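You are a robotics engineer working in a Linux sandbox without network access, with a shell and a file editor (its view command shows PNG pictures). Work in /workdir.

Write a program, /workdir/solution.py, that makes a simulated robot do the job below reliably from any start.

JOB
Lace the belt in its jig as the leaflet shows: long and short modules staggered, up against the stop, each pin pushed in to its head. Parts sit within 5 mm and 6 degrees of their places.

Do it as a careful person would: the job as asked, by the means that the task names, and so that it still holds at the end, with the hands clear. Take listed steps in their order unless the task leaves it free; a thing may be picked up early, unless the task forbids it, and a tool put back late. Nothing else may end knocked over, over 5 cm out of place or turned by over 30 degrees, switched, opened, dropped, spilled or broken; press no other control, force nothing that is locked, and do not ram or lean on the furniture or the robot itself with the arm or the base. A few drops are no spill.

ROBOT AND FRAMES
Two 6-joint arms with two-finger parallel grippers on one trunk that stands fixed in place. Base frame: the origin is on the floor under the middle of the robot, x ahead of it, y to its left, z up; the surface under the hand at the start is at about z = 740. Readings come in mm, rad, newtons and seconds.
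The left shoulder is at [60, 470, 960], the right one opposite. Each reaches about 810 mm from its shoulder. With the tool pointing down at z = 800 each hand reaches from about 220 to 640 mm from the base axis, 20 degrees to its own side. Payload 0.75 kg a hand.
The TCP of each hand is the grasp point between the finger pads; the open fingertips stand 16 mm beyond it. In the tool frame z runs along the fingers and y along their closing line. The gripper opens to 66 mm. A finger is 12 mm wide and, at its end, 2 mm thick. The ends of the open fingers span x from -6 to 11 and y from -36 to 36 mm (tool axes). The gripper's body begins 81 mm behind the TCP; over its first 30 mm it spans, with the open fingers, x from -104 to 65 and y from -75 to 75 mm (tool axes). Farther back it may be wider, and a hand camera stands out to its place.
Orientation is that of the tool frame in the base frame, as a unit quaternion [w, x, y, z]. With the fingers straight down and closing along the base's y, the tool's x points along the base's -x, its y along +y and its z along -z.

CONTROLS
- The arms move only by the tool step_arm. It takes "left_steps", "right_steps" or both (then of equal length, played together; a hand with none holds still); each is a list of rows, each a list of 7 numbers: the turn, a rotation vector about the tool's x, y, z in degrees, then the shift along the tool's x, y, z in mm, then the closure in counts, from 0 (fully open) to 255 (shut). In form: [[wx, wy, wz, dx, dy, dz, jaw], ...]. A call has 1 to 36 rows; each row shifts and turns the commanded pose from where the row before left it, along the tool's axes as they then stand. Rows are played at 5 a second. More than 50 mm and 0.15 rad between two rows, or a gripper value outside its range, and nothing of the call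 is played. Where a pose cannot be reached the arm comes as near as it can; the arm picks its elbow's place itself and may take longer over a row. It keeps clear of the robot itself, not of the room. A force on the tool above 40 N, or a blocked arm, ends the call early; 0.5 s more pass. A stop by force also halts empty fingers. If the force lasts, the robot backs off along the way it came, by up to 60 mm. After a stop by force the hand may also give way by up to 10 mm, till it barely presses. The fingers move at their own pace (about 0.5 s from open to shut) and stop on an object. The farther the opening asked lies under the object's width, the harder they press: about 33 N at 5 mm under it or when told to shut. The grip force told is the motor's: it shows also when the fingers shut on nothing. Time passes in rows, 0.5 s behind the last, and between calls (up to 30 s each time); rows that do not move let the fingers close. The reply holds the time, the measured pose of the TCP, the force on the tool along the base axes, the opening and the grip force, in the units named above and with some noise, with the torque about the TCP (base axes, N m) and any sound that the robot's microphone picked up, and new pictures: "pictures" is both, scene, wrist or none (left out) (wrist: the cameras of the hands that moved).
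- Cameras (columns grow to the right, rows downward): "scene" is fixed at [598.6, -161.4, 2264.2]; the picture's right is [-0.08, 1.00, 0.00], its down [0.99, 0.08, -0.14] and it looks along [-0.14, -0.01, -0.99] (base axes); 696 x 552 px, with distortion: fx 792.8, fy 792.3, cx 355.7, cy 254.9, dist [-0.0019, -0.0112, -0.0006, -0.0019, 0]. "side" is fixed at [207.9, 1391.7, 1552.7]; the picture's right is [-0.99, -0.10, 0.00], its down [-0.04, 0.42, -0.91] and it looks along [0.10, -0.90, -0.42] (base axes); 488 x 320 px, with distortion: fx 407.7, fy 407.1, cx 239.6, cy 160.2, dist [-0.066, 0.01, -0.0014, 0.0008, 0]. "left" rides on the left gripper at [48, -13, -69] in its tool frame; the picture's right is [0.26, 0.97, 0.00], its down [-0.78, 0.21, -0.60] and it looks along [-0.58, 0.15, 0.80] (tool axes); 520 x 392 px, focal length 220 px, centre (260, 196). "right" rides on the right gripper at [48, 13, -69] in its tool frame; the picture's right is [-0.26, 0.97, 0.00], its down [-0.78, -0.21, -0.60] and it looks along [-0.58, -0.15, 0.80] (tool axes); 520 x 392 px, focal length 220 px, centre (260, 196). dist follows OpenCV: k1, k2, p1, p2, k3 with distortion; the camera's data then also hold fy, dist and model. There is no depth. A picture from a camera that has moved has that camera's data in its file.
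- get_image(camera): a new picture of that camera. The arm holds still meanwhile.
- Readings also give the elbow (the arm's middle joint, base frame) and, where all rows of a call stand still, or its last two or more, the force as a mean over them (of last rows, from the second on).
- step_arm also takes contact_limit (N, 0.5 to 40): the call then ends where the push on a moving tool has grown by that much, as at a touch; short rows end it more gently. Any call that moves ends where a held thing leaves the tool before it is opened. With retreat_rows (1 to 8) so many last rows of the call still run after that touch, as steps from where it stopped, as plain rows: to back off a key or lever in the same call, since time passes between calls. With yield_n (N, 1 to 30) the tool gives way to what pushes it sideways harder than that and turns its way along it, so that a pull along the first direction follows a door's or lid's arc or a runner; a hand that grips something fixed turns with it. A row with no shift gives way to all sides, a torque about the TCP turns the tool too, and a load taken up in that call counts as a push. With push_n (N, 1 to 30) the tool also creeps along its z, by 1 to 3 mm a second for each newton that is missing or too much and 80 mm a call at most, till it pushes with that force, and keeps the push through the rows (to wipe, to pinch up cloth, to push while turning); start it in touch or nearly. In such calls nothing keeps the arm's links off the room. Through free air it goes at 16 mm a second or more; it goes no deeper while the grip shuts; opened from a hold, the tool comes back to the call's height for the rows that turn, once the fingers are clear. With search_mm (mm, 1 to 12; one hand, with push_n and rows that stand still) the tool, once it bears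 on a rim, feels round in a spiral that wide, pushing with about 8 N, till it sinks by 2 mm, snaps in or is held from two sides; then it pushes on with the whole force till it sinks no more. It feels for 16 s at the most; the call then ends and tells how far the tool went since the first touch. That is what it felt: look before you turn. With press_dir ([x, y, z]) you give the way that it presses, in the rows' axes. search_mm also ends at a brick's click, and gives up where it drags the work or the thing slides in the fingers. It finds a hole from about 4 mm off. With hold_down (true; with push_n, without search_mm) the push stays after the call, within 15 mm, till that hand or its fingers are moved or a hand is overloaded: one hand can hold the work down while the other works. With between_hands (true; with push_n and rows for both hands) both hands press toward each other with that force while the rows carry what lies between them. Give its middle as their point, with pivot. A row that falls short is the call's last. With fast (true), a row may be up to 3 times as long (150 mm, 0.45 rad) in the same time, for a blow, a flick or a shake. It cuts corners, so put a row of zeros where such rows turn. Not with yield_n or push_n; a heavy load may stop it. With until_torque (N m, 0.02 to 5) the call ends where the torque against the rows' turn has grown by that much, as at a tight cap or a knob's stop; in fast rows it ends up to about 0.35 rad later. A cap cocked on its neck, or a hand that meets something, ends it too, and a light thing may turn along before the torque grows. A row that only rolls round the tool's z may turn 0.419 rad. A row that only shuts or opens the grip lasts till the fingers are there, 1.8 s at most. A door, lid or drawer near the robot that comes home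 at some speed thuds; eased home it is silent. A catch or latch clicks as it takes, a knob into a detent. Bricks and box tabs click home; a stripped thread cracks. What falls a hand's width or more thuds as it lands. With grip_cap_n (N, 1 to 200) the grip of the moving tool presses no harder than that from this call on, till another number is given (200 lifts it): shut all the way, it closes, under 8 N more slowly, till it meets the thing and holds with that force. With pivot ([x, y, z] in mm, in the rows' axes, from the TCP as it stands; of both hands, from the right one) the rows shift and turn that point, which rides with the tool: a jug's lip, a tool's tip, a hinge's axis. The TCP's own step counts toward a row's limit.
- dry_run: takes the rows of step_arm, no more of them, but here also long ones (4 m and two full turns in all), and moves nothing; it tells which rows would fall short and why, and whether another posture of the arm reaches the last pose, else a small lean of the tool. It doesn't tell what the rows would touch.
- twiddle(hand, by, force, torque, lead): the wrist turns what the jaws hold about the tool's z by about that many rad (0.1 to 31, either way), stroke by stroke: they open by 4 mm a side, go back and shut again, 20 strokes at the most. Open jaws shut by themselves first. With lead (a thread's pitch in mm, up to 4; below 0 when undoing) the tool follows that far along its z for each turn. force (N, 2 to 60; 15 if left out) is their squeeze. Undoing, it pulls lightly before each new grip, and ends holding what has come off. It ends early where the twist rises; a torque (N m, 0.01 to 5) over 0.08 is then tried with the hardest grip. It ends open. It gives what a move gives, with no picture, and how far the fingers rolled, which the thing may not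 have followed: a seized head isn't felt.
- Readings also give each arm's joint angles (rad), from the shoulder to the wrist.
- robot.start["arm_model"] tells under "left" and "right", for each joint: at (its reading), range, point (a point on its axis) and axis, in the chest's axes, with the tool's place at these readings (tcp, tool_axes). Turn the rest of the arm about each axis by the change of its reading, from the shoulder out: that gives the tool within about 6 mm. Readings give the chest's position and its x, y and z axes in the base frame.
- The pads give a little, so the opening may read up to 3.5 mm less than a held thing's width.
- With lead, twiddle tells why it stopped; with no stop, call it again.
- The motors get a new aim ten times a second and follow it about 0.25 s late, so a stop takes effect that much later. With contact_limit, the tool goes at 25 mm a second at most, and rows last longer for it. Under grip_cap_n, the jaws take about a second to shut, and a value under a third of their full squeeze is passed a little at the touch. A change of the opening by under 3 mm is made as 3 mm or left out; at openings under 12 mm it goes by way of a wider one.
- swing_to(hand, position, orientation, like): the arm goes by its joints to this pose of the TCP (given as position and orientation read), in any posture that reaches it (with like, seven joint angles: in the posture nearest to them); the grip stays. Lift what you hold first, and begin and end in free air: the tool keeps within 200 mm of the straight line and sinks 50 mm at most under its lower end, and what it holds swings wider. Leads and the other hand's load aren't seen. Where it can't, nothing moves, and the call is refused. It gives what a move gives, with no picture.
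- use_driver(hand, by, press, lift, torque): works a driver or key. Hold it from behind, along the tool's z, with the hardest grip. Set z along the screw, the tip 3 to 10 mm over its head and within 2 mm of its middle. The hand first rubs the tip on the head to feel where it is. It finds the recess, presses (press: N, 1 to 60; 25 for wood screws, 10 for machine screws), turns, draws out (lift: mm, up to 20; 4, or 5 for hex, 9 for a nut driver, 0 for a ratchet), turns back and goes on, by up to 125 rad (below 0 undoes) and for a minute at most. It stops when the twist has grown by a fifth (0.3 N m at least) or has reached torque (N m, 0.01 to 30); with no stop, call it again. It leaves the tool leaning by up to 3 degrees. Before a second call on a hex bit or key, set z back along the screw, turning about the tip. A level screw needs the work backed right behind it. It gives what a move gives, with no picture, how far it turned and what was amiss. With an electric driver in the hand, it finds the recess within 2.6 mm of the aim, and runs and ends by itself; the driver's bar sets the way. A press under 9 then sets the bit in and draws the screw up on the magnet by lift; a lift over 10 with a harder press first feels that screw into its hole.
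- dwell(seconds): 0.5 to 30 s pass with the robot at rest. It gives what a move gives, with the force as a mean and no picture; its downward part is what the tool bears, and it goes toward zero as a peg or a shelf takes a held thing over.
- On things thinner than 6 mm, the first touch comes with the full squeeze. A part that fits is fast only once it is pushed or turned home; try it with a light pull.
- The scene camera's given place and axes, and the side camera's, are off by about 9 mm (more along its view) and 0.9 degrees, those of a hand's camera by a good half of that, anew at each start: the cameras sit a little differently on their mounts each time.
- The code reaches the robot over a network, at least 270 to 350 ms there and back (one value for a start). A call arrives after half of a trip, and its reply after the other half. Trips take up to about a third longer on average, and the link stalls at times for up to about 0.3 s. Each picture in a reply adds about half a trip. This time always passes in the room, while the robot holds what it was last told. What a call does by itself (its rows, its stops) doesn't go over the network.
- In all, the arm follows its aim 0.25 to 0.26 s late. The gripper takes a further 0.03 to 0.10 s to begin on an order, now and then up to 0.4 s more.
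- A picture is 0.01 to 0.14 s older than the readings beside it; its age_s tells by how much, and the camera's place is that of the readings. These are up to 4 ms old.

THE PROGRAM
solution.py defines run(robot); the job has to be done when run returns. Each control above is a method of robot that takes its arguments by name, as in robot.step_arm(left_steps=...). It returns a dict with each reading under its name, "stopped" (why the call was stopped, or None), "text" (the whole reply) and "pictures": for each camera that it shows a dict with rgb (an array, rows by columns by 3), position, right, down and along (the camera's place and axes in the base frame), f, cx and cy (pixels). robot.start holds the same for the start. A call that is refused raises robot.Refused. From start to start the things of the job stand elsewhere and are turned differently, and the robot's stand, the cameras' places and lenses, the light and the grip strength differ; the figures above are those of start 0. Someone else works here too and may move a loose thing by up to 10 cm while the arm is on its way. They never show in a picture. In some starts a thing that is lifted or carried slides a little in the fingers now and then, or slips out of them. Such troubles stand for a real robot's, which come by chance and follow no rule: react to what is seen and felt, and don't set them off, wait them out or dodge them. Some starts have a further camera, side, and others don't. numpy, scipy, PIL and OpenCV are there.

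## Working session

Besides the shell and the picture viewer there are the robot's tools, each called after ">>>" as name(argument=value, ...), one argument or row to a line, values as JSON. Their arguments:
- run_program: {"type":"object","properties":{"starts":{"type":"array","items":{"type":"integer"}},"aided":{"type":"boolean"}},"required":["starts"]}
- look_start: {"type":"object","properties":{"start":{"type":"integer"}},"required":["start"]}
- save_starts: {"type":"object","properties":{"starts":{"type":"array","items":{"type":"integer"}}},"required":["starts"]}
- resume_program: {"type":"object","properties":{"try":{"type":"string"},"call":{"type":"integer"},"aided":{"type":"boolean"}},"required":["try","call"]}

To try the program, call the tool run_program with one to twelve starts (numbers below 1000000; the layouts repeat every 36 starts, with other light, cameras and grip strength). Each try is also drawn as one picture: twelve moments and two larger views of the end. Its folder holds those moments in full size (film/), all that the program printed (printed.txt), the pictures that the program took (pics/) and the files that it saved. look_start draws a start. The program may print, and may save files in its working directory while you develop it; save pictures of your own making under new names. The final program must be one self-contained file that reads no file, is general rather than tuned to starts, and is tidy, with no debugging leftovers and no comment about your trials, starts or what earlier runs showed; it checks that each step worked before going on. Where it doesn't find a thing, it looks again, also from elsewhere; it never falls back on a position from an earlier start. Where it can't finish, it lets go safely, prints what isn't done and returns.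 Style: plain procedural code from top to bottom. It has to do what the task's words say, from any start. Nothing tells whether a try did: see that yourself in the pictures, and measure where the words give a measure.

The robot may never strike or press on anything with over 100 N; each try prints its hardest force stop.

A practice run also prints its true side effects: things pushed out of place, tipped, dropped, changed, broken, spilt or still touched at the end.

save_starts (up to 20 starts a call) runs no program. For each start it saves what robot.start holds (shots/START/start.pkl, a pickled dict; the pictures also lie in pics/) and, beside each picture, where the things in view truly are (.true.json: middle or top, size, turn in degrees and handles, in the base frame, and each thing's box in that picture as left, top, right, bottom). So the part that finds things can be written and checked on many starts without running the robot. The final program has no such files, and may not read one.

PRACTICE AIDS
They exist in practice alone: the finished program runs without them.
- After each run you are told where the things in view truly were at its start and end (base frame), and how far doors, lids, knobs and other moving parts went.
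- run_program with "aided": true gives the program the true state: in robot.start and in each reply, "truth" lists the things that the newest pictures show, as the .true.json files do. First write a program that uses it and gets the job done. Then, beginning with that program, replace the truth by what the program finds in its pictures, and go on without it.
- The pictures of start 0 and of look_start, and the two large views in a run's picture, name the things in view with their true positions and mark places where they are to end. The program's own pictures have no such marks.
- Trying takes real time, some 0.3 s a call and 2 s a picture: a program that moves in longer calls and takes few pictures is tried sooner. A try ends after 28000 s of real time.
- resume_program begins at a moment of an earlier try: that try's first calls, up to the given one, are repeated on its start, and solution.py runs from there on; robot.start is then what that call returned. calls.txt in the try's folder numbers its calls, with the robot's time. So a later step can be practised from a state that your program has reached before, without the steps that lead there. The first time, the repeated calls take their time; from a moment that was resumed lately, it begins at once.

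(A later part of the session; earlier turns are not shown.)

>>> run_program(
  starts=[216,217,219,220,221,223,224,225],
  aided=true,
)

```text
start 216: the program ran to its end; ended at 1613 s after 684 calls; force stops 0; side effects: none; picture: runs/042_start216/film.png
truly, at the start (base frame, mm): long belt module middle [292.0, 177.0, 747.0], turned -100.0 degrees; short belt module middle [278.0, 17.0, 747.0], turned -76.0 degrees; long belt module middle [254.0, -96.0, 747.0], turned 103.0 degrees; short belt module middle [416.0, 138.0, 747.0], turned -148.0 degrees; hinge pin middle [299.0, -652.0, 759.0], turned -97.0 degrees; long belt module middle [377.0, 36.0, 747.0], turned -85.0 degrees; short belt module middle [342.0, -60.0, 747.0], turned -89.0 degrees; hinge pin middle [336.0, -656.0, 759.0], turned -97.0 degrees; long belt module middle [536.0, 189.0, 747.0], turned -103.0 degrees; short belt module middle [501.0, 40.0, 747.0], turned -103.0 degrees; hinge pin middle [374.0, -660.0, 759.0], turned -97.0 degrees; long belt module middle [470.0, -79.0, 747.0], turned -170.0 degrees; short belt module middle [588.0, -22.0, 747.0], turned -98.0 degrees; hinge pin middle [412.0, -665.0, 759.0], turned -97.0 degrees; belt leaflet middle [733.0, -330.0, 873.0], turned -102.0 degrees
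truly, at the end (base frame, mm): long belt module middle [391.0, -299.0, 765.0], turned 90.0 degrees; short belt module middle [466.0, -224.0, 765.0], turned 90.0 degrees; long belt module middle [504.0, -249.0, 765.0], turned -90.0 degrees; short belt module middle [353.0, -324.0, 765.0], turned 91.0 degrees; hinge pin middle [372.0, -276.0, 764.0], turned -90.0 degrees; long belt module middle [429.0, -250.0, 765.0], turned -90.0 degrees; short belt module middle [504.0, -324.0, 765.0], turned 90.0 degrees; hinge pin middle [410.0, -277.0, 764.0], turned -90.0 degrees; long belt module middle [353.0, -249.0, 765.0], turned -90.0 degrees; short belt module middle [429.0, -324.0, 765.0], turned -90.0 degrees; hinge pin middle [448.0, -277.0, 764.0], turned -90.0 degrees; long belt module middle [466.0, -299.0, 765.0], turned -90.0 degrees; short belt module middle [391.0, -224.0, 765.0], turned -90.0 degrees; hinge pin middle [485.0, -276.0, 764.0], turned -90.0 degrees; pin rest middle [356.0, -655.0, 750.0], turned -97.0 degrees; belt leaflet middle [733.0, -330.0, 873.0], turned -102.0 degrees
NOTES
  c102 MISHAP long 3 lies otherwise than expected
  c557 MISHAP SLIP ['short 2', None] z [764]
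  2
OUTS {0: [109.2, 52.2, 4.0, 5.0, 3.8], 1: [104.8, 49.0, 3.8, 4.2], 2: [105.6, 51.4, 4.0, 4.4], 3: [105.4, 48.8, 3.8, 3.6]}
END calls 684 pics 169 real 1696s cpu 82s laid 10 laced 4 zero [-1.3 -8.2  8.3 32.7 21.2 63.4] [  7.8 -17.4  35.  -17.2   8.9 -16.9]

start 217: the program ran to its end; ended at 1464 s after 629 calls; force stops 0; side effects: none; picture: runs/042_start217/film.png
truly, at the start (base frame, mm): long belt module middle [270.0, 239.0, 747.0], turned -94.0 degrees; short belt module middle [303.0, 122.0, 747.0], turned -103.0 degrees; long belt module middle [269.0, 6.0, 747.0], turned -93.0 degrees; short belt module middle [394.0, 299.0, 747.0], turned 70.0 degrees; hinge pin middle [289.0, -504.0, 759.0], turned -58.0 degrees; long belt module middle [379.0, 111.0, 747.0], turned 89.0 degrees; short belt module middle [365.0, -31.0, 747.0], turned 33.0 degrees; hinge pin middle [321.0, -484.0, 759.0], turned -58.0 degrees; long belt module middle [509.0, 320.0, 747.0], turned -69.0 degrees; short belt module middle [451.0, 155.0, 747.0], turned -83.0 degrees; hinge pin middle [353.0, -464.0, 759.0], turned -58.0 degrees; long belt module middle [476.0, 10.0, 747.0], turned -77.0 degrees; short belt module middle [624.0, 132.0, 747.0], turned 98.0 degrees; hinge pin middle [386.0, -443.0, 759.0], turned -58.0 degrees
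truly, at the end (base frame, mm): long belt module middle [270.0, 239.0, 747.0], turned -94.0 degrees; short belt module middle [466.0, -125.0, 765.0], turned 89.0 degrees; long belt module middle [504.0, -149.0, 765.0], turned 90.0 degrees; short belt module middle [394.0, 299.0, 747.0], turned 70.0 degrees; hinge pin middle [287.0, -506.0, 759.0], turned -57.0 degrees; long belt module middle [465.0, -199.0, 765.0], turned 88.0 degrees; short belt module middle [502.0, -224.0, 765.0], turned 88.0 degrees; hinge pin middle [483.0, -230.0, 764.0], turned -92.0 degrees; long belt module middle [509.0, 320.0, 747.0], turned -69.0 degrees; short belt module middle [451.0, 155.0, 747.0], turned -83.0 degrees; hinge pin middle [474.0, -326.0, 744.0], turned -77.0 degrees; long belt module middle [545.0, 38.0, 747.0], turned -72.0 degrees; short belt module middle [624.0, 132.0, 747.0], turned 98.0 degrees; hinge pin middle [452.0, -346.0, 744.0], turned -86.0 degrees; pin rest middle [333.0, -473.0, 750.0], turned -57.0 degrees; belt leaflet middle [688.0, -194.0, 873.0], turned -99.0 degrees
NOTES
  c130 MISHAP long 4 is not where it was
  c205 MISHAP SLIP [None, 'pin 3'] z [796]
  c229 MISHAP the fingers do not get down beside pin 4
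  c249 MISHAP the fingers do not get down beside pin 4
  c270 MISHAP the right hand has lost its load
  c294 MISHAP the fingers do not get down beside pin 4
  c315 MISHAP the fingers do not get down beside pin 4
  c339 MISHAP the right hand has lost its load
  21
OUTS {0: [129.0, 128.2, 120.2]}
END calls 629 pics 147 real 1369s cpu 144s laid 4 laced 0 zero [-17.4 -22.    8.5  30.9  -0.  -53.5] [-15.6   5.7 -13.6  12.9  20.5   1.6]

start 219: the program ran to its end; ended at 1883 s after 777 calls; force stops 0; side effects: none; picture: runs/042_start219/film.png
truly, at the start (base frame, mm): long belt module middle [260.0, 236.0, 747.0], turned -98.0 degrees; short belt module middle [304.0, 120.0, 747.0], turned -76.0 degrees; long belt module middle [268.0, 3.0, 747.0], turned -58.0 degrees; short belt module middle [433.0, 238.0, 747.0], turned -141.0 degrees; hinge pin middle [390.0, -514.0, 759.0], turned -101.0 degrees; long belt module middle [385.0, 112.0, 747.0], turned -86.0 degrees; short belt module middle [372.0, -17.0, 747.0], turned 89.0 degrees; hinge pin middle [428.0, -521.0, 759.0], turned -101.0 degrees; long belt module middle [613.0, 217.0, 747.0], turned 9.0 degrees; short belt module middle [468.0, 132.0, 747.0], turned -117.0 degrees; hinge pin middle [465.0, -529.0, 759.0], turned -101.0 degrees; long belt module middle [526.0, -12.0, 747.0], turned -3.0 degrees; short belt module middle [621.0, 62.0, 747.0], turned 3.0 degrees; hinge pin middle [502.0, -536.0, 759.0], turned -101.0 degrees
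truly, at the end (base frame, mm): long belt module middle [391.0, -199.0, 765.0], turned 90.0 degrees; short belt module middle [466.0, -124.0, 765.0], turned -90.0 degrees; long belt module middle [504.0, -149.0, 765.0], turned 90.0 degrees; short belt module middle [353.0, -224.0, 765.0], turned 91.0 degrees; hinge pin middle [410.0, -176.0, 764.0], turned -90.0 degrees; long belt module middle [429.0, -149.0, 765.0], turned -90.0 degrees; short belt module middle [504.0, -224.0, 765.0], turned 90.0 degrees; hinge pin middle [448.0, -177.0, 764.0], turned -90.0 degrees; long belt module middle [353.0, -149.0, 765.0], turned -90.0 degrees; short belt module middle [429.0, -224.0, 765.0], turned -90.0 degrees; hinge pin middle [485.0, -177.0, 764.0], turned -90.0 degrees; long belt module middle [467.0, -199.0, 765.0], turned -90.0 degrees; short belt module middle [391.0, -124.0, 765.0], turned -90.0 degrees; hinge pin middle [372.0, -176.0, 764.0], turned -90.0 degrees; pin rest middle [447.0, -522.0, 750.0], turned -101.0 degrees
NOTES
  c361 LAG 32.5 to go
  c537 LAG 39.9 to go
  c576 MISHAP long 3 lies otherwise than expected
  3
OUTS {0: [105.8, 50.2, 3.8, 4.2], 1: [106.8, 82.8, 24.8, 3.8, 4.2], 2: [105.2, 87.4, 32.4, 3.6, 5.0, 3.8], 3: [104.2, 48.2, 3.8, 3.8]}
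END calls 777 pics 191 real 1828s cpu 83s laid 10 laced 4 zero [ -6.   -2.5   1.6  39.6  -1.1 -48.7] [-26.3 -10.9  13.1  50.7  26.6 -87. ]

start 220: the program ran to its end; ended at 1828 s after 752 calls; force stops 0; side effects: none; picture: runs/042_start220/film.png
truly, at the start (base frame, mm): long belt module middle [279.0, 277.0, 747.0], turned -21.0 degrees; short belt module middle [280.0, 133.0, 747.0], turned -106.0 degrees; long belt module middle [277.0, -8.0, 747.0], turned -123.0 degrees; short belt module middle [376.0, 221.0, 747.0], turned -91.0 degrees; hinge pin middle [374.0, -397.0, 759.0], turned -99.0 degrees; long belt module middle [375.0, 95.0, 747.0], turned -99.0 degrees; short belt module middle [395.0, -9.0, 747.0], turned -98.0 degrees; hinge pin middle [412.0, -402.0, 759.0], turned -99.0 degrees; long belt module middle [447.0, 227.0, 747.0], turned -90.0 degrees; short belt module middle [472.0, 118.0, 747.0], turned -93.0 degrees; hinge pin middle [449.0, -408.0, 759.0], turned -99.0 degrees; long belt module middle [509.0, 3.0, 747.0], turned 79.0 degrees; short belt module middle [625.0, 139.0, 747.0], turned 9.0 degrees; hinge pin middle [487.0, -414.0, 759.0], turned -99.0 degrees
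truly, at the end (base frame, mm): long belt module middle [391.0, -199.0, 765.0], turned -90.0 degrees; short belt module middle [466.0, -124.0, 765.0], turned 90.0 degrees; long belt module middle [504.0, -149.0, 765.0], turned 90.0 degrees; short belt module middle [391.0, -124.0, 765.0], turned -90.0 degrees; hinge pin middle [372.0, -176.0, 764.0], turned -89.0 degrees; long belt module middle [466.0, -199.0, 765.0], turned -90.0 degrees; short belt module middle [504.0, -224.0, 765.0], turned -90.0 degrees; hinge pin middle [410.0, -177.0, 764.0], turned -90.0 degrees; long belt module middle [353.0, -149.0, 765.0], turned -90.0 degrees; short belt module middle [429.0, -224.0, 765.0], turned -90.0 degrees; hinge pin middle [448.0, -176.0, 764.0], turned -90.0 degrees; long belt module middle [429.0, -149.0, 765.0], turned 90.0 degrees; short belt module middle [353.0, -224.0, 765.0], turned -89.0 degrees; hinge pin middle [485.0, -176.0, 764.0], turned -90.0 degrees; pin rest middle [435.0, -402.0, 750.0], turned -100.0 degrees
NOTES
  0
OUTS {0: [106.2, 50.4, 3.8, 5.2, 3.8], 1: [108.4, 47.6, 3.8, 4.0], 2: [109.0, 51.8, 3.8, 4.4], 3: [107.6, 51.6, 3.6, 3.8]}
END calls 752 pics 186 real 1731s cpu 79s laid 10 laced 4 zero [ 16.8   4.3  -4.5 -43.3  24.5 -16.9] [ -7.5  -3.8   7.3  30.1  16.5 -31.5]

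start 221: the program ran to its end; ended at 1902 s after 768 calls; force stops 0; side effects: none; picture: runs/042_start221/film.png
truly, at the start (base frame, mm): long belt module middle [267.0, 155.0, 747.0], turned 75.0 degrees; short belt module middle [272.0, 48.0, 747.0], turned -79.0 degrees; long belt module middle [286.0, -38.0, 747.0], turned -9.0 degrees; short belt module middle [335.0, 275.0, 747.0], turned -108.0 degrees; hinge pin middle [364.0, -465.0, 759.0], turned -112.0 degrees; long belt module middle [364.0, 100.0, 747.0], turned -113.0 degrees; short belt module middle [406.0, -9.0, 747.0], turned -18.0 degrees; hinge pin middle [400.0, -479.0, 759.0], turned -112.0 degrees; long belt module middle [462.0, 209.0, 747.0], turned -84.0 degrees; short belt module middle [592.0, 42.0, 747.0], turned -90.0 degrees; hinge pin middle [435.0, -493.0, 759.0], turned -112.0 degrees; long belt module middle [484.0, 16.0, 747.0], turned 97.0 degrees; short belt module middle [544.0, 146.0, 747.0], turned 84.0 degrees; hinge pin middle [470.0, -507.0, 759.0], turned -112.0 degrees
truly, at the end (base frame, mm): long belt module middle [390.0, -199.0, 765.0], turned -89.0 degrees; short belt module middle [466.0, -124.0, 765.0], turned 90.0 degrees; long belt module middle [504.0, -149.0, 765.0], turned 90.0 degrees; short belt module middle [353.0, -224.0, 765.0], turned -88.0 degrees; hinge pin middle [371.0, -176.0, 764.0], turned -89.0 degrees; long belt module middle [428.0, -149.0, 765.0], turned -90.0 degrees; short belt module middle [504.0, -224.0, 765.0], turned -90.0 degrees; hinge pin middle [409.0, -176.0, 764.0], turned -90.0 degrees; long belt module middle [352.0, -149.0, 765.0], turned -90.0 degrees; short belt module middle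 [428.0, -224.0, 765.0], turned -90.0 degrees; hinge pin middle [447.0, -176.0, 764.0], turned -90.0 degrees; long belt module middle [466.0, -199.0, 765.0], turned 90.0 degrees; short belt module middle [390.0, -124.0, 765.0], turned 90.0 degrees; hinge pin middle [485.0, -177.0, 764.0], turned -90.0 degrees; pin rest middle [420.0, -483.0, 750.0], turned -112.0 degrees; belt leaflet middle [677.0, -273.0, 873.0], turned -94.0 degrees
NOTES
  c97 MISHAP short 1 is not where it was
  1
OUTS {0: [106.2, 51.2, 4.0, 4.6, 4.0], 1: [107.2, 52.8, 3.8, 4.8, 4.0], 2: [105.8, 50.4, 3.8, 5.4, 3.8], 3: [105.4, 50.6, 3.8, 3.8]}
END calls 768 pics 190 real 1860s cpu 82s laid 10 laced 4 zero [ 15.5  -1.4   3.3 -50.   -8.5  27.8] [ 13.3   9.2 -15.  -33.6   1.5   5.9]

start 223: the program ran to its end; ended at 1845 s after 783 calls; force stops 0; side effects: none; picture: runs/042_start223/film.png
truly, at the start (base frame, mm): long belt module middle [274.0, 223.0, 747.0], turned 14.0 degrees; short belt module middle [251.0, 137.0, 747.0], turned 12.0 degrees; long belt module middle [269.0, -1.0, 747.0], turned 101.0 degrees; short belt module middle [426.0, 238.0, 747.0], turned -81.0 degrees; hinge pin middle [305.0, -515.0, 759.0], turned -97.0 degrees; long belt module middle [375.0, 115.0, 747.0], turned -93.0 degrees; short belt module middle [402.0, -23.0, 747.0], turned 59.0 degrees; hinge pin middle [342.0, -519.0, 759.0], turned -97.0 degrees; long belt module middle [502.0, 276.0, 747.0], turned -86.0 degrees; short belt module middle [484.0, 82.0, 747.0], turned -86.0 degrees; hinge pin middle [380.0, -524.0, 759.0], turned -97.0 degrees; long belt module middle [544.0, -13.0, 747.0], turned 11.0 degrees; short belt module middle [534.0, 159.0, 747.0],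 turned 8.0 degrees; hinge pin middle [418.0, -529.0, 759.0], turned -97.0 degrees; belt leaflet middle [736.0, -133.0, 873.0], turned -85.0 degrees
truly, at the end (base frame, mm): long belt module middle [392.0, -199.0, 765.0], turned -90.0 degrees; short belt module middle [467.0, -124.0, 765.0], turned -90.0 degrees; long belt module middle [504.0, -149.0, 765.0], turned -90.0 degrees; short belt module middle [353.0, -224.0, 765.0], turned -88.0 degrees; hinge pin middle [372.0, -176.0, 764.0], turned -90.0 degrees; long belt module middle [429.0, -149.0, 765.0], turned -90.0 degrees; short belt module middle [504.0, -224.0, 765.0], turned -90.0 degrees; hinge pin middle [410.0, -177.0, 764.0], turned -90.0 degrees; long belt module middle [353.0, -149.0, 765.0], turned -90.0 degrees; short belt module middle [429.0, -224.0, 765.0], turned -90.0 degrees; hinge pin middle [448.0, -176.0, 764.0], turned -90.0 degrees; long belt module middle [467.0, -199.0, 765.0], turned -90.0 degrees; short belt module middle [391.0, -124.0, 765.0], turned -90.0 degrees; hinge pin middle [485.0, -176.0, 764.0], turned -90.0 degrees; pin rest middle [363.0, -519.0, 750.0], turned -97.0 degrees
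NOTES
  0
OUTS {0: [106.8, 50.0, 3.8, 5.2, 3.8], 1: [105.6, 49.6, 3.6, 4.0], 2: [104.8, 50.8, 3.6, 4.2], 3: [104.8, 48.4, 3.6, 3.6]}
END calls 783 pics 190 real 1821s cpu 80s laid 10 laced 4 zero [ -9.   -9.   12.7  40.6   1.6 -20.3] [ 16.1  -4.2  13.7 -50.7  -0.7  17.7]

start 224: the program ran to its end; ended at 2433 s after 803 calls; force stops 0; side effects: belt short on the floor; picture: runs/042_start224/film.png
truly, at the start (base frame, mm): long belt module middle [264.0, 39.0, 747.0], turned -95.0 degrees; short belt module middle [302.0, -80.0, 747.0], turned -113.0 degrees; long belt module middle [258.0, -207.0, 747.0], turned -88.0 degrees; short belt module middle [460.0, 53.0, 747.0], turned -123.0 degrees; hinge pin middle [251.0, -735.0, 759.0], turned -110.0 degrees; long belt module middle [400.0, -70.0, 747.0], turned -87.0 degrees; short belt module middle [330.0, -214.0, 747.0], turned -171.0 degrees; hinge pin middle [286.0, -748.0, 759.0], turned -110.0 degrees; long belt module middle [596.0, 15.0, 747.0], turned -125.0 degrees; short belt module middle [489.0, -89.0, 747.0], turned -58.0 degrees; hinge pin middle [322.0, -761.0, 759.0], turned -110.0 degrees; long belt module middle [459.0, -185.0, 747.0], turned 177.0 degrees; short belt module middle [589.0, -213.0, 747.0], turned -22.0 degrees; hinge pin middle [358.0, -774.0, 759.0], turned -110.0 degrees; belt leaflet middle [753.0, -320.0, 873.0], turned -91.0 degrees
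truly, at the end (base frame, mm): long belt module middle [391.0, -399.0, 765.0], turned 90.0 degrees; short belt module middle [467.0, -324.0, 765.0], turned 90.0 degrees; long belt module middle [504.0, -350.0, 765.0], turned 90.0 degrees; short belt module middle [7.0, -684.0, 7.0], turned 84.0 degrees; hinge pin middle [252.0, -735.0, 759.0], turned -110.0 degrees; long belt module middle [429.0, -350.0, 765.0], turned 90.0 degrees; short belt module middle [504.0, -424.0, 765.0], turned -90.0 degrees; hinge pin middle [410.0, -376.0, 764.0], turned -90.0 degrees; long belt module middle [354.0, -349.0, 765.0], turned 90.0 degrees; short belt module middle [429.0, -424.0, 765.0], turned -90.0 degrees; hinge pin middle [448.0, -377.0, 764.0], turned -90.0 degrees; long belt module middle [466.0, -399.0, 765.0], turned -90.0 degrees; short belt module middle [391.0, -324.0, 765.0], turned -90.0 degrees; hinge pin middle [485.0, -377.0, 764.0], turned -90.0 degrees; pin rest middle [306.0, -751.0, 750.0], turned -110.0 degrees
NOTES
  c318 MISHAP SLIP [None, 'short 3'] z [785]
  c361 MISHAP SLIP [None, 'long 1'] z [783]
  c545 SHORT row 19 (row 19: the arm would meet the robot's body; short by 4.0 mm and 0.017 rad)
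  c546 MISHAP the right arm fell short of a pose
  c547 SHORT row 3 (row 3: the arm would meet the robot's body; short by 3.0 mm and 0.0 rad)
  c549 SHORT row 3 (row 3: the arm would meet the robot's body; short by 4.0 mm and 0.0 rad)
  c553 MISHAP no short module was found within reach
  c586 search ['short'] missing [1] {}
  24
OUTS {0: [107.2, 53.0, 3.8], 1: [105.0, 48.6, 3.8], 2: [104.0, 48.8, 3.8]}
END calls 803 pics 134 real 2220s cpu 413s laid 9 laced 3 zero [ 12.2  -1.    1.5  12.9 -18.3 -13.2] [ -4.  -38.3  67.2  22.3 -37.6  12.8]

start 225: the program ran to its end; ended at 1685 s after 713 calls; force stops 0; side effects: none; picture: runs/042_start225/film.png
truly, at the start (base frame, mm): long belt module middle [312.0, 248.0, 747.0], turned -92.0 degrees; short belt module middle [257.0, 146.0, 747.0], turned -175.0 degrees; long belt module middle [265.0, 8.0, 747.0], turned -114.0 degrees; short belt module middle [326.0, 368.0, 747.0], turned 120.0 degrees; hinge pin middle [469.0, -497.0, 759.0], turned -127.0 degrees; long belt module middle [384.0, 119.0, 747.0], turned -102.0 degrees; short belt module middle [392.0, -17.0, 747.0], turned -79.0 degrees; hinge pin middle [499.0, -520.0, 759.0], turned -127.0 degrees; long belt module middle [469.0, 211.0, 747.0], turned 86.0 degrees; short belt module middle [550.0, 81.0, 747.0], turned -90.0 degrees; hinge pin middle [530.0, -543.0, 759.0], turned -127.0 degrees; long belt module middle [502.0, -7.0, 747.0], turned -18.0 degrees; short belt module middle [641.0, 168.0, 747.0], turned -2.0 degrees; hinge pin middle [560.0, -566.0, 759.0], turned -127.0 degrees; pin rest middle [516.0, -529.0, 750.0], turned -127.0 degrees; roll middle [340.0, -980.0, 750.0], turned -40.0 degrees
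truly, at the end (base frame, mm): long belt module middle [391.0, -199.0, 765.0], turned -90.0 degrees; short belt module middle [466.0, -124.0, 765.0], turned 90.0 degrees; long belt module middle [504.0, -149.0, 765.0], turned 90.0 degrees; short belt module middle [354.0, -224.0, 765.0], turned 91.0 degrees; hinge pin middle [485.0, -176.0, 764.0], turned -90.0 degrees; long belt module middle [429.0, -149.0, 765.0], turned -90.0 degrees; short belt module middle [504.0, -224.0, 765.0], turned -90.0 degrees; hinge pin middle [448.0, -177.0, 764.0], turned -90.0 degrees; long belt module middle [354.0, -149.0, 765.0], turned 90.0 degrees; short belt module middle [429.0, -224.0, 765.0], turned -90.0 degrees; hinge pin middle [410.0, -176.0, 764.0], turned -90.0 degrees; long belt module middle [466.0, -199.0, 765.0], turned -90.0 degrees; short belt module middle [391.0, -124.0, 765.0], turned -90.0 degrees; hinge pin middle [372.0, -176.0, 764.0], turned -90.0 degrees; pin rest middle [517.0, -530.0, 750.0], turned -127.0 degrees
NOTES
  0
OUTS {0: [105.6, 50.4, 3.6, 5.2, 3.6], 1: [106.6, 53.8, 3.6, 4.0], 2: [105.4, 52.0, 3.6, 3.8], 3: [105.0, 50.4, 3.6, 3.6]}
END calls 713 pics 181 real 1688s cpu 77s laid 10 laced 4 zero [-8.9  1.5 -4.4 40.4  5.9 43. ] [ 16.   -5.1  13.4 -45.6 -12.4  67.6]
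```

```bash
cd /workdir && awk '/== lay \(4, 1\)/{f=1} f' runs/042_start224/log.txt | grep -v width | cut -c1-200 | head -22; grep -n "search\|short 5\|short 2" runs/042_start224/log.txt | head -8 | cut -c1-330
```

```text
== lay (4, 1) call 504 t=0 cpu=54
  take left short 1 [ 457.7   59.3  740. ] -122 half 0 tip [-1.8 -0.   2.5] tilt 10 close -90
  look 125 c511 l locate/approach short 1 at [ 458.1   59.1  740. ] -122.6 slope -0.0 o=66.1 | s1=100
  look 126 c513 l locate/approach short 1 at [ 458.6   59.   740. ] -122.6 slope -0.0 o=66.1 | s1=100
  look 127 c515 l locate/approach short 1 at [ 459.   59.  740.] -122.7 slope -0.0 o=66.1 | s1=99
  look 128 c520 l check_load/take short 1 in jig [-353.6  -67.3   27.6   -0.4    1.4  -33. ] hand [  0.5   0.1  19.9] o=50.9 | s1=89
  look 129 c522 l check_load/bring_near short 1 in jig [-314.1  -85.9    5.5    0.1   -1.    29.2] hand [  0.8   0.1  19.9] o=50.9 | s1=86
  look 130 c526 l locate/release short 1 at [ 440.5   19.4  740. ] -60.1 slope -0.0 o=59.7 | s1=100
  take right short 1 [ 440.5   19.4  740. ] -60 half 0 tip [  6.2 -21.3   3.5] tilt 10 close 0
  look 131 c533 r locate/approach short 1 at [ 439.5   18.1  740. ] -59.4 slope -0.0 o=19.4 | s1=100
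  look 132 c535 r locate/approach short 1 at [ 439.5   17.8  740. ] -59.4 slope -0.0 o=19.4 | s1=98
  look 133 c537 r locate/approach short 1 at [ 439.3   17.8  740. ] -59.4 slope -0.0 o=19.4 | s1=98
  look 134 c542 r check_load/take short 1 in jig [-311.2  -87.3   24.7   -0.2    0.6   30. ] hand [21.6 -6.5 21.6] o=10.6 | s1=97
  SHORT row 19 (row 19: the arm would meet the robot's body; short by 4.0 mm and 0.017 rad)
Mishap: the right arm fell short of a pose.
  SHORT row 3 (row 3: the arm would meet the robot's body; short by 3.0 mm and 0.0 rad)
Mishap: the right arm fell short of a pose.
  SHORT row 3 (row 3: the arm would meet the robot's body; short by 4.0 mm and 0.0 rad)
Mishap: the right arm fell short of a pose.
== lay (4, 1) call 550 t=1261.8 cpu=63
  search ['short'] missing [0] {}
Mishap: no short module was found within reach.
1:  search ('long', 'short', 'pin') missing [0, 0, 0] {'long 1': [265.0, 50.0], 'long 2': [600.0, 29.0], 'long 3': [403.0, -60.0], 'long 4': [260.0, -200.0], 'long 5': [463.0, -175.0], 'short 1': [461.0, 63.0], 'short 2': [493.0, -78.0], 'short 3': [596.0, -202.0], 'short 4': [330.0, -206.0], 'short 5': [301.0, -73.0], 'pin 1': 
28:  take right short 5 [300.2 -75.1 740. ] -113 half 180 tip [  6.2 -21.3   3.5] tilt 10 close 0
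29:  look 20 c71 r locate/approach short 5 at [300.1 -75.7 740. ] -112.4 slope 0.0 o=19.4 | s5=96 jig=54 l5=98
30:  look 21 c73 r locate/approach short 5 at [300.1 -75.7 740. ] -112.5 slope 0.0 o=19.4 | s5=98 l5=98
31:  look 22 c75 r locate/approach short 5 at [300.2 -75.8 740. ] -112.5 slope 0.0 o=19.4 | s5=97 l5=98
32:  look 23 c80 r check_load/take short 5 in jig [-220.4 -227.    26.3    0.1    0.3  157.1] hand [20.5 -6.1 23.8] o=10.6 | s5=94 l5=98
33:  look 24 c83 r check_load/slide_in short 5 in jig [  31.8 -110.1   27.4   -1.8    0.3    0.1] hand [20.2 -6.2 24.6] o=10.6 | s5=93 jig=100 l5=100
34:  look 25 c85 r check_load/slide_in short 5 in jig [ 29.6 -87.7   3.3  -0.5   0.4  -0.1] hand [20.1 -6.2 24.5] o=10.6 | s5=98 jig=100 l5=100
```

View /workdir/runs/042_start224/film.png

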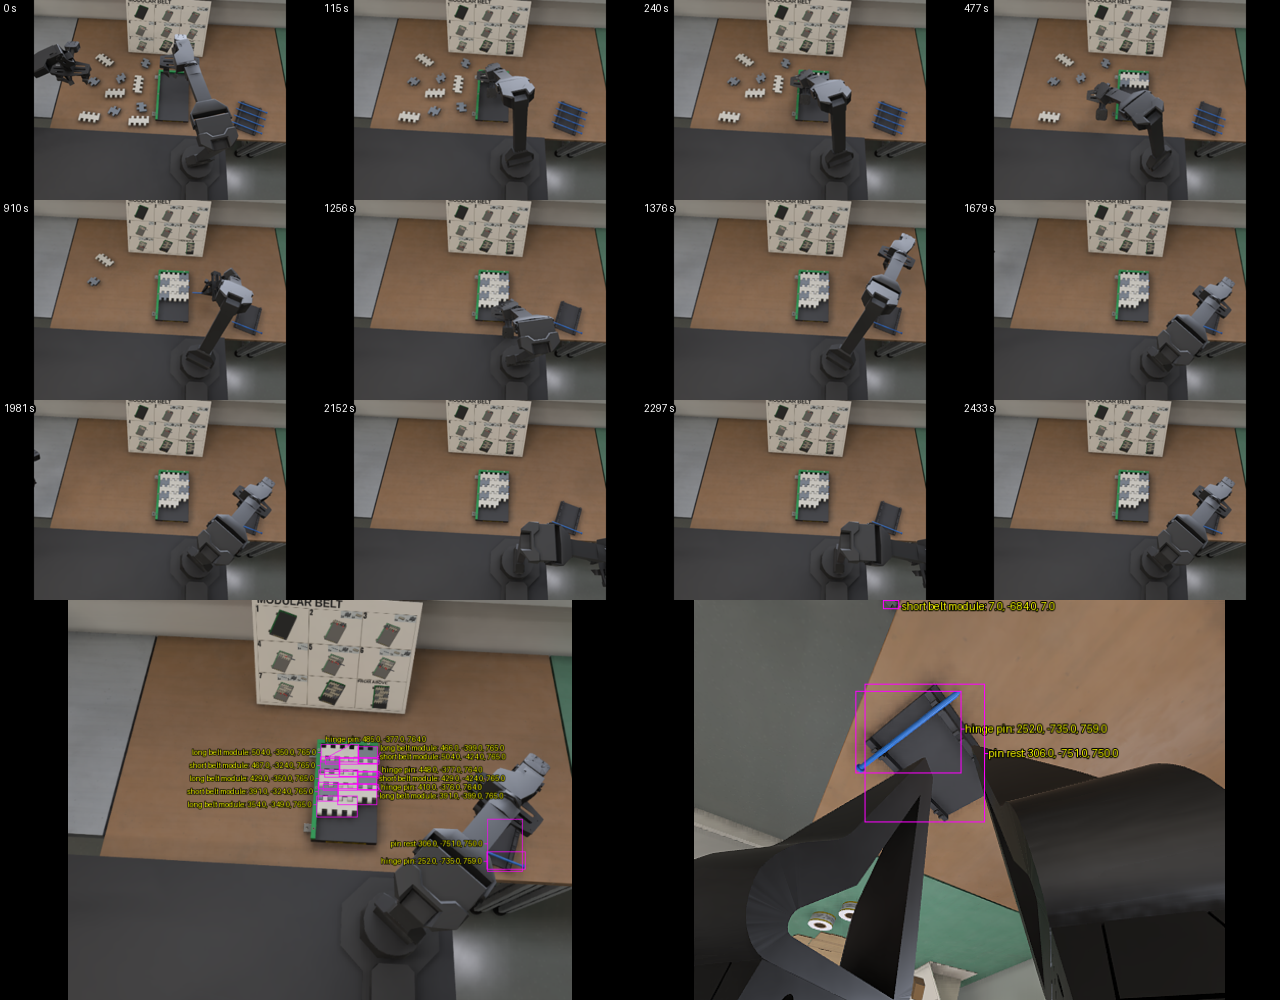

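```bash
cd /workdir && wc -l src/*.py && cat build.sh && cat src/10_head.py && cat src/60_move.py
```

```text
  121 src/10_head.py
  117 src/20_find.py
  181 src/30_edges.py
  270 src/40_filter.py
  197 src/50_search.py
  194 src/60_move.py
  207 src/70_handle.py
  452 src/80_job.py
  217 src/90_dev.py
 1956 total
#!/bin/bash
# usage: build.sh final | build.sh 'DEV.stop=...; ...'
cd /workdir
if [ "$1" = final ]; then cat src/[1-8]*.py > solution.py; else cat src/[1-9]*.py | python -c "import sys; print(sys.stdin.read().replace('#OPTIONS', sys.argv[1]))" "$1" > solution.py; fi
python -m py_compile solution.py && wc -l solution.py
"""Lace a modular belt in its jig: five staggered rows against the stop, joined by four pins.

A Kalman filter fed with edges from the hand cameras keeps the places of all parts together with
the errors of the arms and cameras. Modules are pinched by one knuckle and slid into the row
before; pins are threaded in from the open side and pushed home with the shut fingers.
Lengths are in mm; poses are 4x4 matrices in the base frame.
"""
from collections import Counter
from itertools import product
from types import SimpleNamespace

import cv2
import numpy as np
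from numpy.linalg import inv, norm
from scipy.ndimage import map_coordinates
from scipy.optimize import linprog
from scipy.spatial.transform import Rotation

TABLE = 740.0
BENCH = (150, 860, -960, 540)
HANDS = ("left", "right")
JOINTS = [0, 1, 3, 4, 5, 6]
ARM_LENGTH, HAND_LENGTH, ELBOW_OFFSET, FULL_OPENING = 606.0, 200.0, 0.196, 66.0

# Module frame: x along the hinges, y toward the stop, origin under the middle.
CELLS = {"long": 8, "short": 4}
CELL, KNUCKLE, BODY, HINGE, RADIUS, BORE, THICK = 12.5, 11.5, 11.4, 19.0, 7.0, 3.3, 14.0
ROWS, PITCH, BELT_WIDTH = 5, 38.0, 150.0
# Jig frame: origin on the plate in the corner of rail and stop, x along the stop, y into the stop.
JIG_WIDTH, JIG_LENGTH, JIG_HEIGHT, FENCE_WIDTH, FENCE_HEIGHT, BEVEL = 150.0, 263.5, 18.0, 12.0, 12.0, 0.25
# Pin frame: x from the point to the head, origin in the middle.
PIN_HALF, PIN_RADIUS, PIN_CONE, HEAD_RADIUS, HEAD_THICK, PIN_REST = 76.0, 3.0, 5.0, 5.0, 4.0, 18.8
# The fingers end at z = 16 of the tool frame; their tips span x = -3.1 to 6.7.
TIP_Z, TIP_BACK, TIP_FRONT = 16.0, -3.1, 6.7
# Boxes in the tool frame round the fingers' roots, their rail, the stalk behind, the camera and the wrist.
GRIPPER = np.array([((-40, -70, -81), (16, 70, -46)), ((-42, -78, -125), (40, 78, -81)),
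                    ((-104, -25, -125), (0, 25, -81)), ((0, -35, -125), (82, 35, -52)),
                    ((-55, -55, -260), (55, 55, -125))])
FINGERS = np.array([(-14, -36, -46), (12, 36, TIP_Z)])
HULL = np.array([point for box in (FINGERS, *GRIPPER[:3]) for point in product(*np.linspace(*box, 3).T)])
# The robot keeps its grippers out of the space behind this x and under this z, where its own body is.
BODY_FRONT, BODY_TOP = 178.0, 845.0
# Shoulder, elbow, forearm and wrist of an arm that is drawn in.
FOLDED = np.array([-0.15, 2.2, 0.0, 1.1])
PINCH_OPENING, CARRY_HEIGHT, PIN_REACH, ATTEMPTS = 20.0, 46.0, 50.0, 10

# Per joint, in rad: the sag under the arm's weight and the dead band to either side of it (each with
# its growth per metre of reach), the scatter of where a move ends, and the error that changes with posture.
SAG = np.array([(0, -0.002, -0.010, 0, 0, 0), (0, -0.035, 0, 0, 0, 0)])
DEAD_BAND = np.array([(0.0052, 0.0023, 0.0068, 0.002, 0.0013, 0.0042), (0, 0.0185, 0, 0, 0, 0)])
SCATTER = np.array([0.002, 0.0015, 0.0022, 0.003, 0.003, 0.0035])
BEND_SPREAD = np.array([0.002, 0.003, 0.003, 0.005, 0.005, 0.005])

COLOUR_MIX = {"module": (-0.4, 0, 1), "fence": (-1, 1, 0), "plate": (-1, 0, 1), "pin": (-1, 0, 1),
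              "fingers": (-1, 0, 0)}
CHANNELS = tuple(COLOUR_MIX)
# By how many pixels things look larger than they are, the spread of that, and of its change along them.
GLOW = {"module": (0.25, 0.2, 0.0), "pin": (-0.2, 0.6, 0.4)}
# How far a held thing may shift between two looks (mm and degrees, tool axes): creeping, sliding, nearly lost.
SLIDES = {"module": [(0.3, 0.03, 0.3, 0.05, 0.5, 0.05), (2, 0.5, 2, 1.5, 5, 1.5), (6, 1, 6, 3, 15, 3)],
          "pin": [(0.25, 0.005, 0.25, 0.005, 0.6, 0.005), (2, 0.02, 2, 0.03, 5, 0.03), (6, 0.1, 6, 0.3, 15, 0.3)]}
EDGE_NOISE, GOOD_FIT, SURE_FIT = 0.35, 0.5, 0.8
TABLE_COLOUR = np.array([170.0, 130.0, 100.0], np.float32)


class Trouble(Exception):
    """A step did not work."""


# ---------------------------------------------------------------- poses

def pose(position=(0, 0, 0), rotation=np.eye(3)):
    matrix = np.eye(4)
    matrix[:3, :3], matrix[:3, 3] = rotation, position
    return matrix


def shift(x=0.0, y=0.0, z=0.0):
    return pose((x, y, z))


def turn(axis, degrees):
    return pose(rotation=Rotation.from_euler(axis, degrees, degrees=True).as_matrix())


def from_twist(twist):
    return pose(twist[:3], cv2.Rodrigues(np.array(twist[3:], float))[0])


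def to_twist(matrix):
    return np.r_[matrix[:3, 3], Rotation.from_matrix(matrix[:3, :3]).as_rotvec()]


def adjoint(matrix):
    """Carries twists from a frame into the frame in which it is given."""
    result = np.kron(np.eye(2), matrix[:3, :3])
    result[:3, 3:] = np.cross(matrix[:3, 3], matrix[:3, :3].T).T
    return result


def amounts(x, y, z, about_x, about_y, about_z):
    """A twist from three lengths and three angles in degrees."""
    return np.r_[x, y, z, np.radians([about_x, about_y, about_z])]


def apply(matrix, points):
    return np.asarray(points, float) @ matrix[:3, :3].T + matrix[:3, 3]


def heading(matrix):
    return np.degrees(np.arctan2(matrix[1, 0], matrix[0, 0]))


def lying(x, y, z, degrees):
    return shift(x, y, z) @ turn("z", degrees)


def wrap(degrees, period=360.0):
    return (degrees + period / 2) % period - period / 2


# ---------------------------------------------------------------- moving

def joints_for(w, hand, tool, margin=0.03):
    """The readings at which the tool truly has this pose, or None if the arm cannot take it."""
    arm = w.arm[hand]
    joints = inverse(arm, tool)
    if joints is None:
        return None
    joints = joints - joint_errors(w, hand)
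    inside = (joints > arm.limits[:, 0] + margin).all() and (joints < arm.limits[:, 1] - margin).all()
    return joints if inside and joints[2] > 0.38 + margin and joints[4] > 0.15 + margin else None


def touches(tool, points, margin, boxes=GRIPPER):
    """Whether any of the points comes within margin of the gripper's body."""
    local = apply(inv(tool), points)
    return any(((local > low - margin) & (local < high + margin)).all(1).any() for low, high in boxes)


def near_leaflet(w, tool, margin):
    return "jig" in w.kind and touches(inv(where(w, "jig")) @ tool, w.leaflet, margin, [*GRIPPER, FINGERS])


def room_to_body(arm, joints):
    x, _, z = apply(forward(arm, joints)[0], HULL).T
    return np.maximum(x - BODY_FRONT, z - BODY_TOP).min()


def fingers_touch(tool, opening, points):
    x, y, z = apply(inv(tool), points).T
    up, out = TIP_Z - z, np.abs(y) - opening / 2
    return ((up > -1) & (up < 70) & (out > -1) & (out < 3 + 0.42 * up)
            & (x > TIP_BACK - 1.5 - 0.36 * up) & (x < TIP_FRONT + 1.5 + 0.2 * up)).any()


def slack(arm, joints):
    """How far the command has to lead these joints at rest, and the dead band to either side of that."""
    reach = np.array([1.0, norm(forward(arm, joints)[0][:2, 3] - arm.shoulder[:2]) / 1000])
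    return reach @ SAG + arm.drift, reach @ DEAD_BAND


def play_rows(w, hand, commands):
    """Send joint commands as rows of step_arm, splitting those that would step too far."""
    arm, poses = w.arm[hand], [w.arm[hand].command]
    for joints in commands:
        origin = poses[-1]
        step = to_twist(inv(origin) @ forward(arm, joints)[0])
        parts = 1 + int(max(norm(step[:3]) / 46, norm(step[3:]) / 0.14))
        poses += [origin @ from_twist(step * part / parts) for part in range(1, parts + 1)]
    for first in range(0, len(poses) - 1, 36):
        batch = poses[first:first + 37]
        steps = [to_twist(inv(before) @ after) for before, after in zip(batch, batch[1:])]
        rows = [[*np.degrees(step[3:]).tolist(), *step[:3].tolist(), arm.jaw] for step in steps]
        reply = w.robot.step_arm(**{hand + "_steps": rows}, pictures="none")
        take_readings(w, reply)
        arm.command = batch[-1]
        if reply["stopped"]:
            arm.command = forward(arm, arm.joints)[0]
            arm.drift, arm.drift_variance = np.zeros(6), SCATTER ** 2 + 0.003 ** 2
            raise Trouble(f"the {hand} arm was stopped ({reply['stopped']})")
        if "out of reach" in reply["text"]:
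            take_command(w, hand)
            raise Trouble(f"the {hand} arm fell short of a pose")


def drive(w, hand, goals, speed=30.0, touching=False):
    """Go through joint readings, each joint led by its dead band, and leave the joints unstrained."""
    arm = w.arm[hand]
    start, commands = arm.joints, []
    for origin, goal in zip([start, *goals], goals):
        way = goal - origin
        length = max(norm(way[:3]) * 560, norm(way[3:5]) * 340, abs(way[3]) * 280 + abs(way[5]) * 280)
        shares = np.linspace(0, 1, int(length / speed) + 2)[1:]
        if goal is goals[-1] and length / len(shares) > 8:
            shares = np.r_[shares[:-1], 1 - np.array([0.4, 0.12]) / len(shares), 1]
        sense, (lead, band) = np.sign(way) * (np.abs(way) > 0.0004), slack(arm, goal)
        commands += [origin + share * way + lead + sense * band for share in shares]
    play_rows(w, hand, commands + [commands[-1]] * 2 + [goals[-1] + lead])
    arm.drift_variance = arm.drift_variance + 0.0004 ** 2 + (0.006 * norm(goals[-1] - start)) ** 2
    if not touching:
        gain = np.abs(sense) * arm.drift_variance / (arm.drift_variance + SCATTER ** 2)
        arm.drift = np.clip(arm.drift + gain * np.clip(goals[-1] - arm.joints, -0.012, 0.012), -0.03, 0.03)
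        arm.drift_variance = arm.drift_variance * (1 - gain)


def move(w, hand, tools, speed=30.0, touching=False):
    goals = [joints_for(w, hand, tool, 0.0) for tool in tools]
    if not goals or any(goal is None for goal in goals):
        raise Trouble(f"the {hand} arm cannot reach a pose on its way")
    drive(w, hand, goals, speed, touching)


def push_along(w, tools, way, most_lag):
    """Take the right hand through these poses one by one; False once it lags along the way by more than most_lag."""
    for tool in tools:
        move(w, "right", [tool], 4.0, touching=True)
        if (tool - where(w, "right"))[:3, 3] @ way > most_lag:
            return False
    return True


def rise(w, hand, by, speed=15.0):
    """Move a hand straight up or down, or by the shoulder alone where that cannot be done."""
    goal = joints_for(w, hand, shift(z=by) @ where(w, hand), -0.02)
    drive(w, hand, [w.arm[hand].joints - np.eye(6)[1] * by / 600 if goal is None else goal], speed, touching=True)


def nudge(w, hand, point, target, tolerance):
    """One small move of a point that rides on the tool; the sticky joints take part only where it pays."""
    arm = w.arm[hand]
    tool, twists = forward(arm, arm.joints + joint_errors(w, hand))
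    jac = adjoint(inv(tool @ point)) @ twists / tolerance[:, None]
    error = to_twist(inv(tool @ point) @ target) / tolerance
    options = []
    for big in product((False, True), repeat=3):
        use, step = np.r_[big, True, True, True], np.zeros(6)
        step[use] = np.linalg.solve(jac[:, use].T @ jac[:, use] + 100 * np.eye(use.sum()), jac[:, use].T @ error)
        options.append((norm(jac @ step - error) ** 2 + norm(jac * SCATTER * use) ** 2, step))
    drive(w, hand, [arm.joints + min(options, key=lambda option: option[0])[1]], 6.0)


def settle(w, hand, point, target, tolerance, tries=6):
    """Nudge until the point is within tolerance of the target; returns the worst share of the tolerance."""
    for remaining in range(tries, -1, -1):
        worst = np.abs(to_twist(inv(where(w, hand) @ point) @ target) / tolerance).max()
        if worst <= 1 or not remaining:
            return worst
        nudge(w, hand, point, target, tolerance)


def raised(tool, height):
    return shift(z=max(height - tool[2, 3], 0.0)) @ tool


def lowest(w, hand, joints):
    """Height of the lowest of the fingertips and the corners of what they hold."""
    arm, points = w.arm[hand], [(0, 0, TIP_Z)]
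    if arm.held:
        x, y = half_size(w.kind[arm.held])
        points += list(apply(w.value[arm.held], list(product((-x, x), (-y, y), (0,)))))
    return apply(forward(arm, joints + joint_errors(w, hand))[0], points)[:, 2].min()


def crossing(w, hand, start, end):
    """Joint readings on the way between two postures, lifted at the shoulder where the hand would dip."""
    floor, way = min(lowest(w, hand, start), lowest(w, hand, end)), []
    for joints in np.linspace(start, end, 2 + int(np.abs(end - start).max() / 0.4))[1:]:
        radius = norm(forward(w.arm[hand], joints)[0][:2, 3] - w.arm[hand].shoulder[:2])
        way.append(joints - np.eye(6)[1] * max(floor - lowest(w, hand, joints), 0) / radius)
    return way


def travel(w, hand, tool, height):
    """Rise to a height, cross over by the joints, drawn in where the leaflet is in the way, and sink to the pose."""
    arm, goal = w.arm[hand], joints_for(w, hand, tool, 0.0)
    if goal is None:
        raise Trouble(f"the {hand} arm cannot reach a pose on its way")
    up, over = (joints_for(w, hand, raised(end, height), 0.0) for end in (where(w, hand), tool))
    up, over = arm.joints if up is None else up, goal if over is None else over
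    for share in (0, 0.15, 0.3, 0.5, 0.75, 1):
        drawn_in = [joints + share * np.r_[0, FOLDED - joints[1:5], 0] for joints in (up, over)]
        path = np.linspace(*drawn_in, 16) + joint_errors(w, hand)
        if not any(near_leaflet(w, forward(arm, joints)[0], 22.0) for joints in path):
            break
    stops = [arm.joints, up, *drawn_in, over, goal]
    goals = [joints for a, b in zip(stops, stops[1:]) if norm(b - a) > 0.004 for joints in crossing(w, hand, a, b)]
    drive(w, hand, goals or [goal])


def set_opening(w, hand, opening):
    arm = w.arm[hand]
    arm.jaw = float(np.round(255 * (1 - opening / FULL_OPENING)))
    take_readings(w, w.robot.step_arm(**{hand + "_steps": [[0, 0, 0, 0, 0, 0, arm.jaw]] * 2}, pictures="none"))


def take_command(w, hand):
    """Make the commanded pose a known one again, where the arm stands."""
    arm = w.arm[hand]
    arm.drift, arm.drift_variance = np.zeros(6), SCATTER ** 2
    arm.command = forward(arm, arm.joints + slack(arm, arm.joints)[0])[0]
    orientation = np.roll(Rotation.from_matrix(arm.command[:3, :3]).as_quat(), 1)
    take_readings(w, w.robot.swing_to(hand=hand, position=arm.command[:3, 3].tolist(), orientation=orientation.tolist(),
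                                      like=np.insert(arm.joints, 2, 0.0).tolist()))


def park(w, hand, outward):
    """Put an arm aside, turned outward from straight ahead by so many degrees."""
    arm = w.arm[hand]
    azimuth = outward * np.sign(arm.shoulder[1])
    tool = lying(*arm.shoulder[:2], TABLE + 190, azimuth) @ shift(x=290) @ turn("y", 180)
    if norm(where(w, hand)[:2, 3] - tool[:2, 3]) > 40:
        travel(w, hand, tool, max(where(w, hand)[2, 3], TABLE + 130))
```

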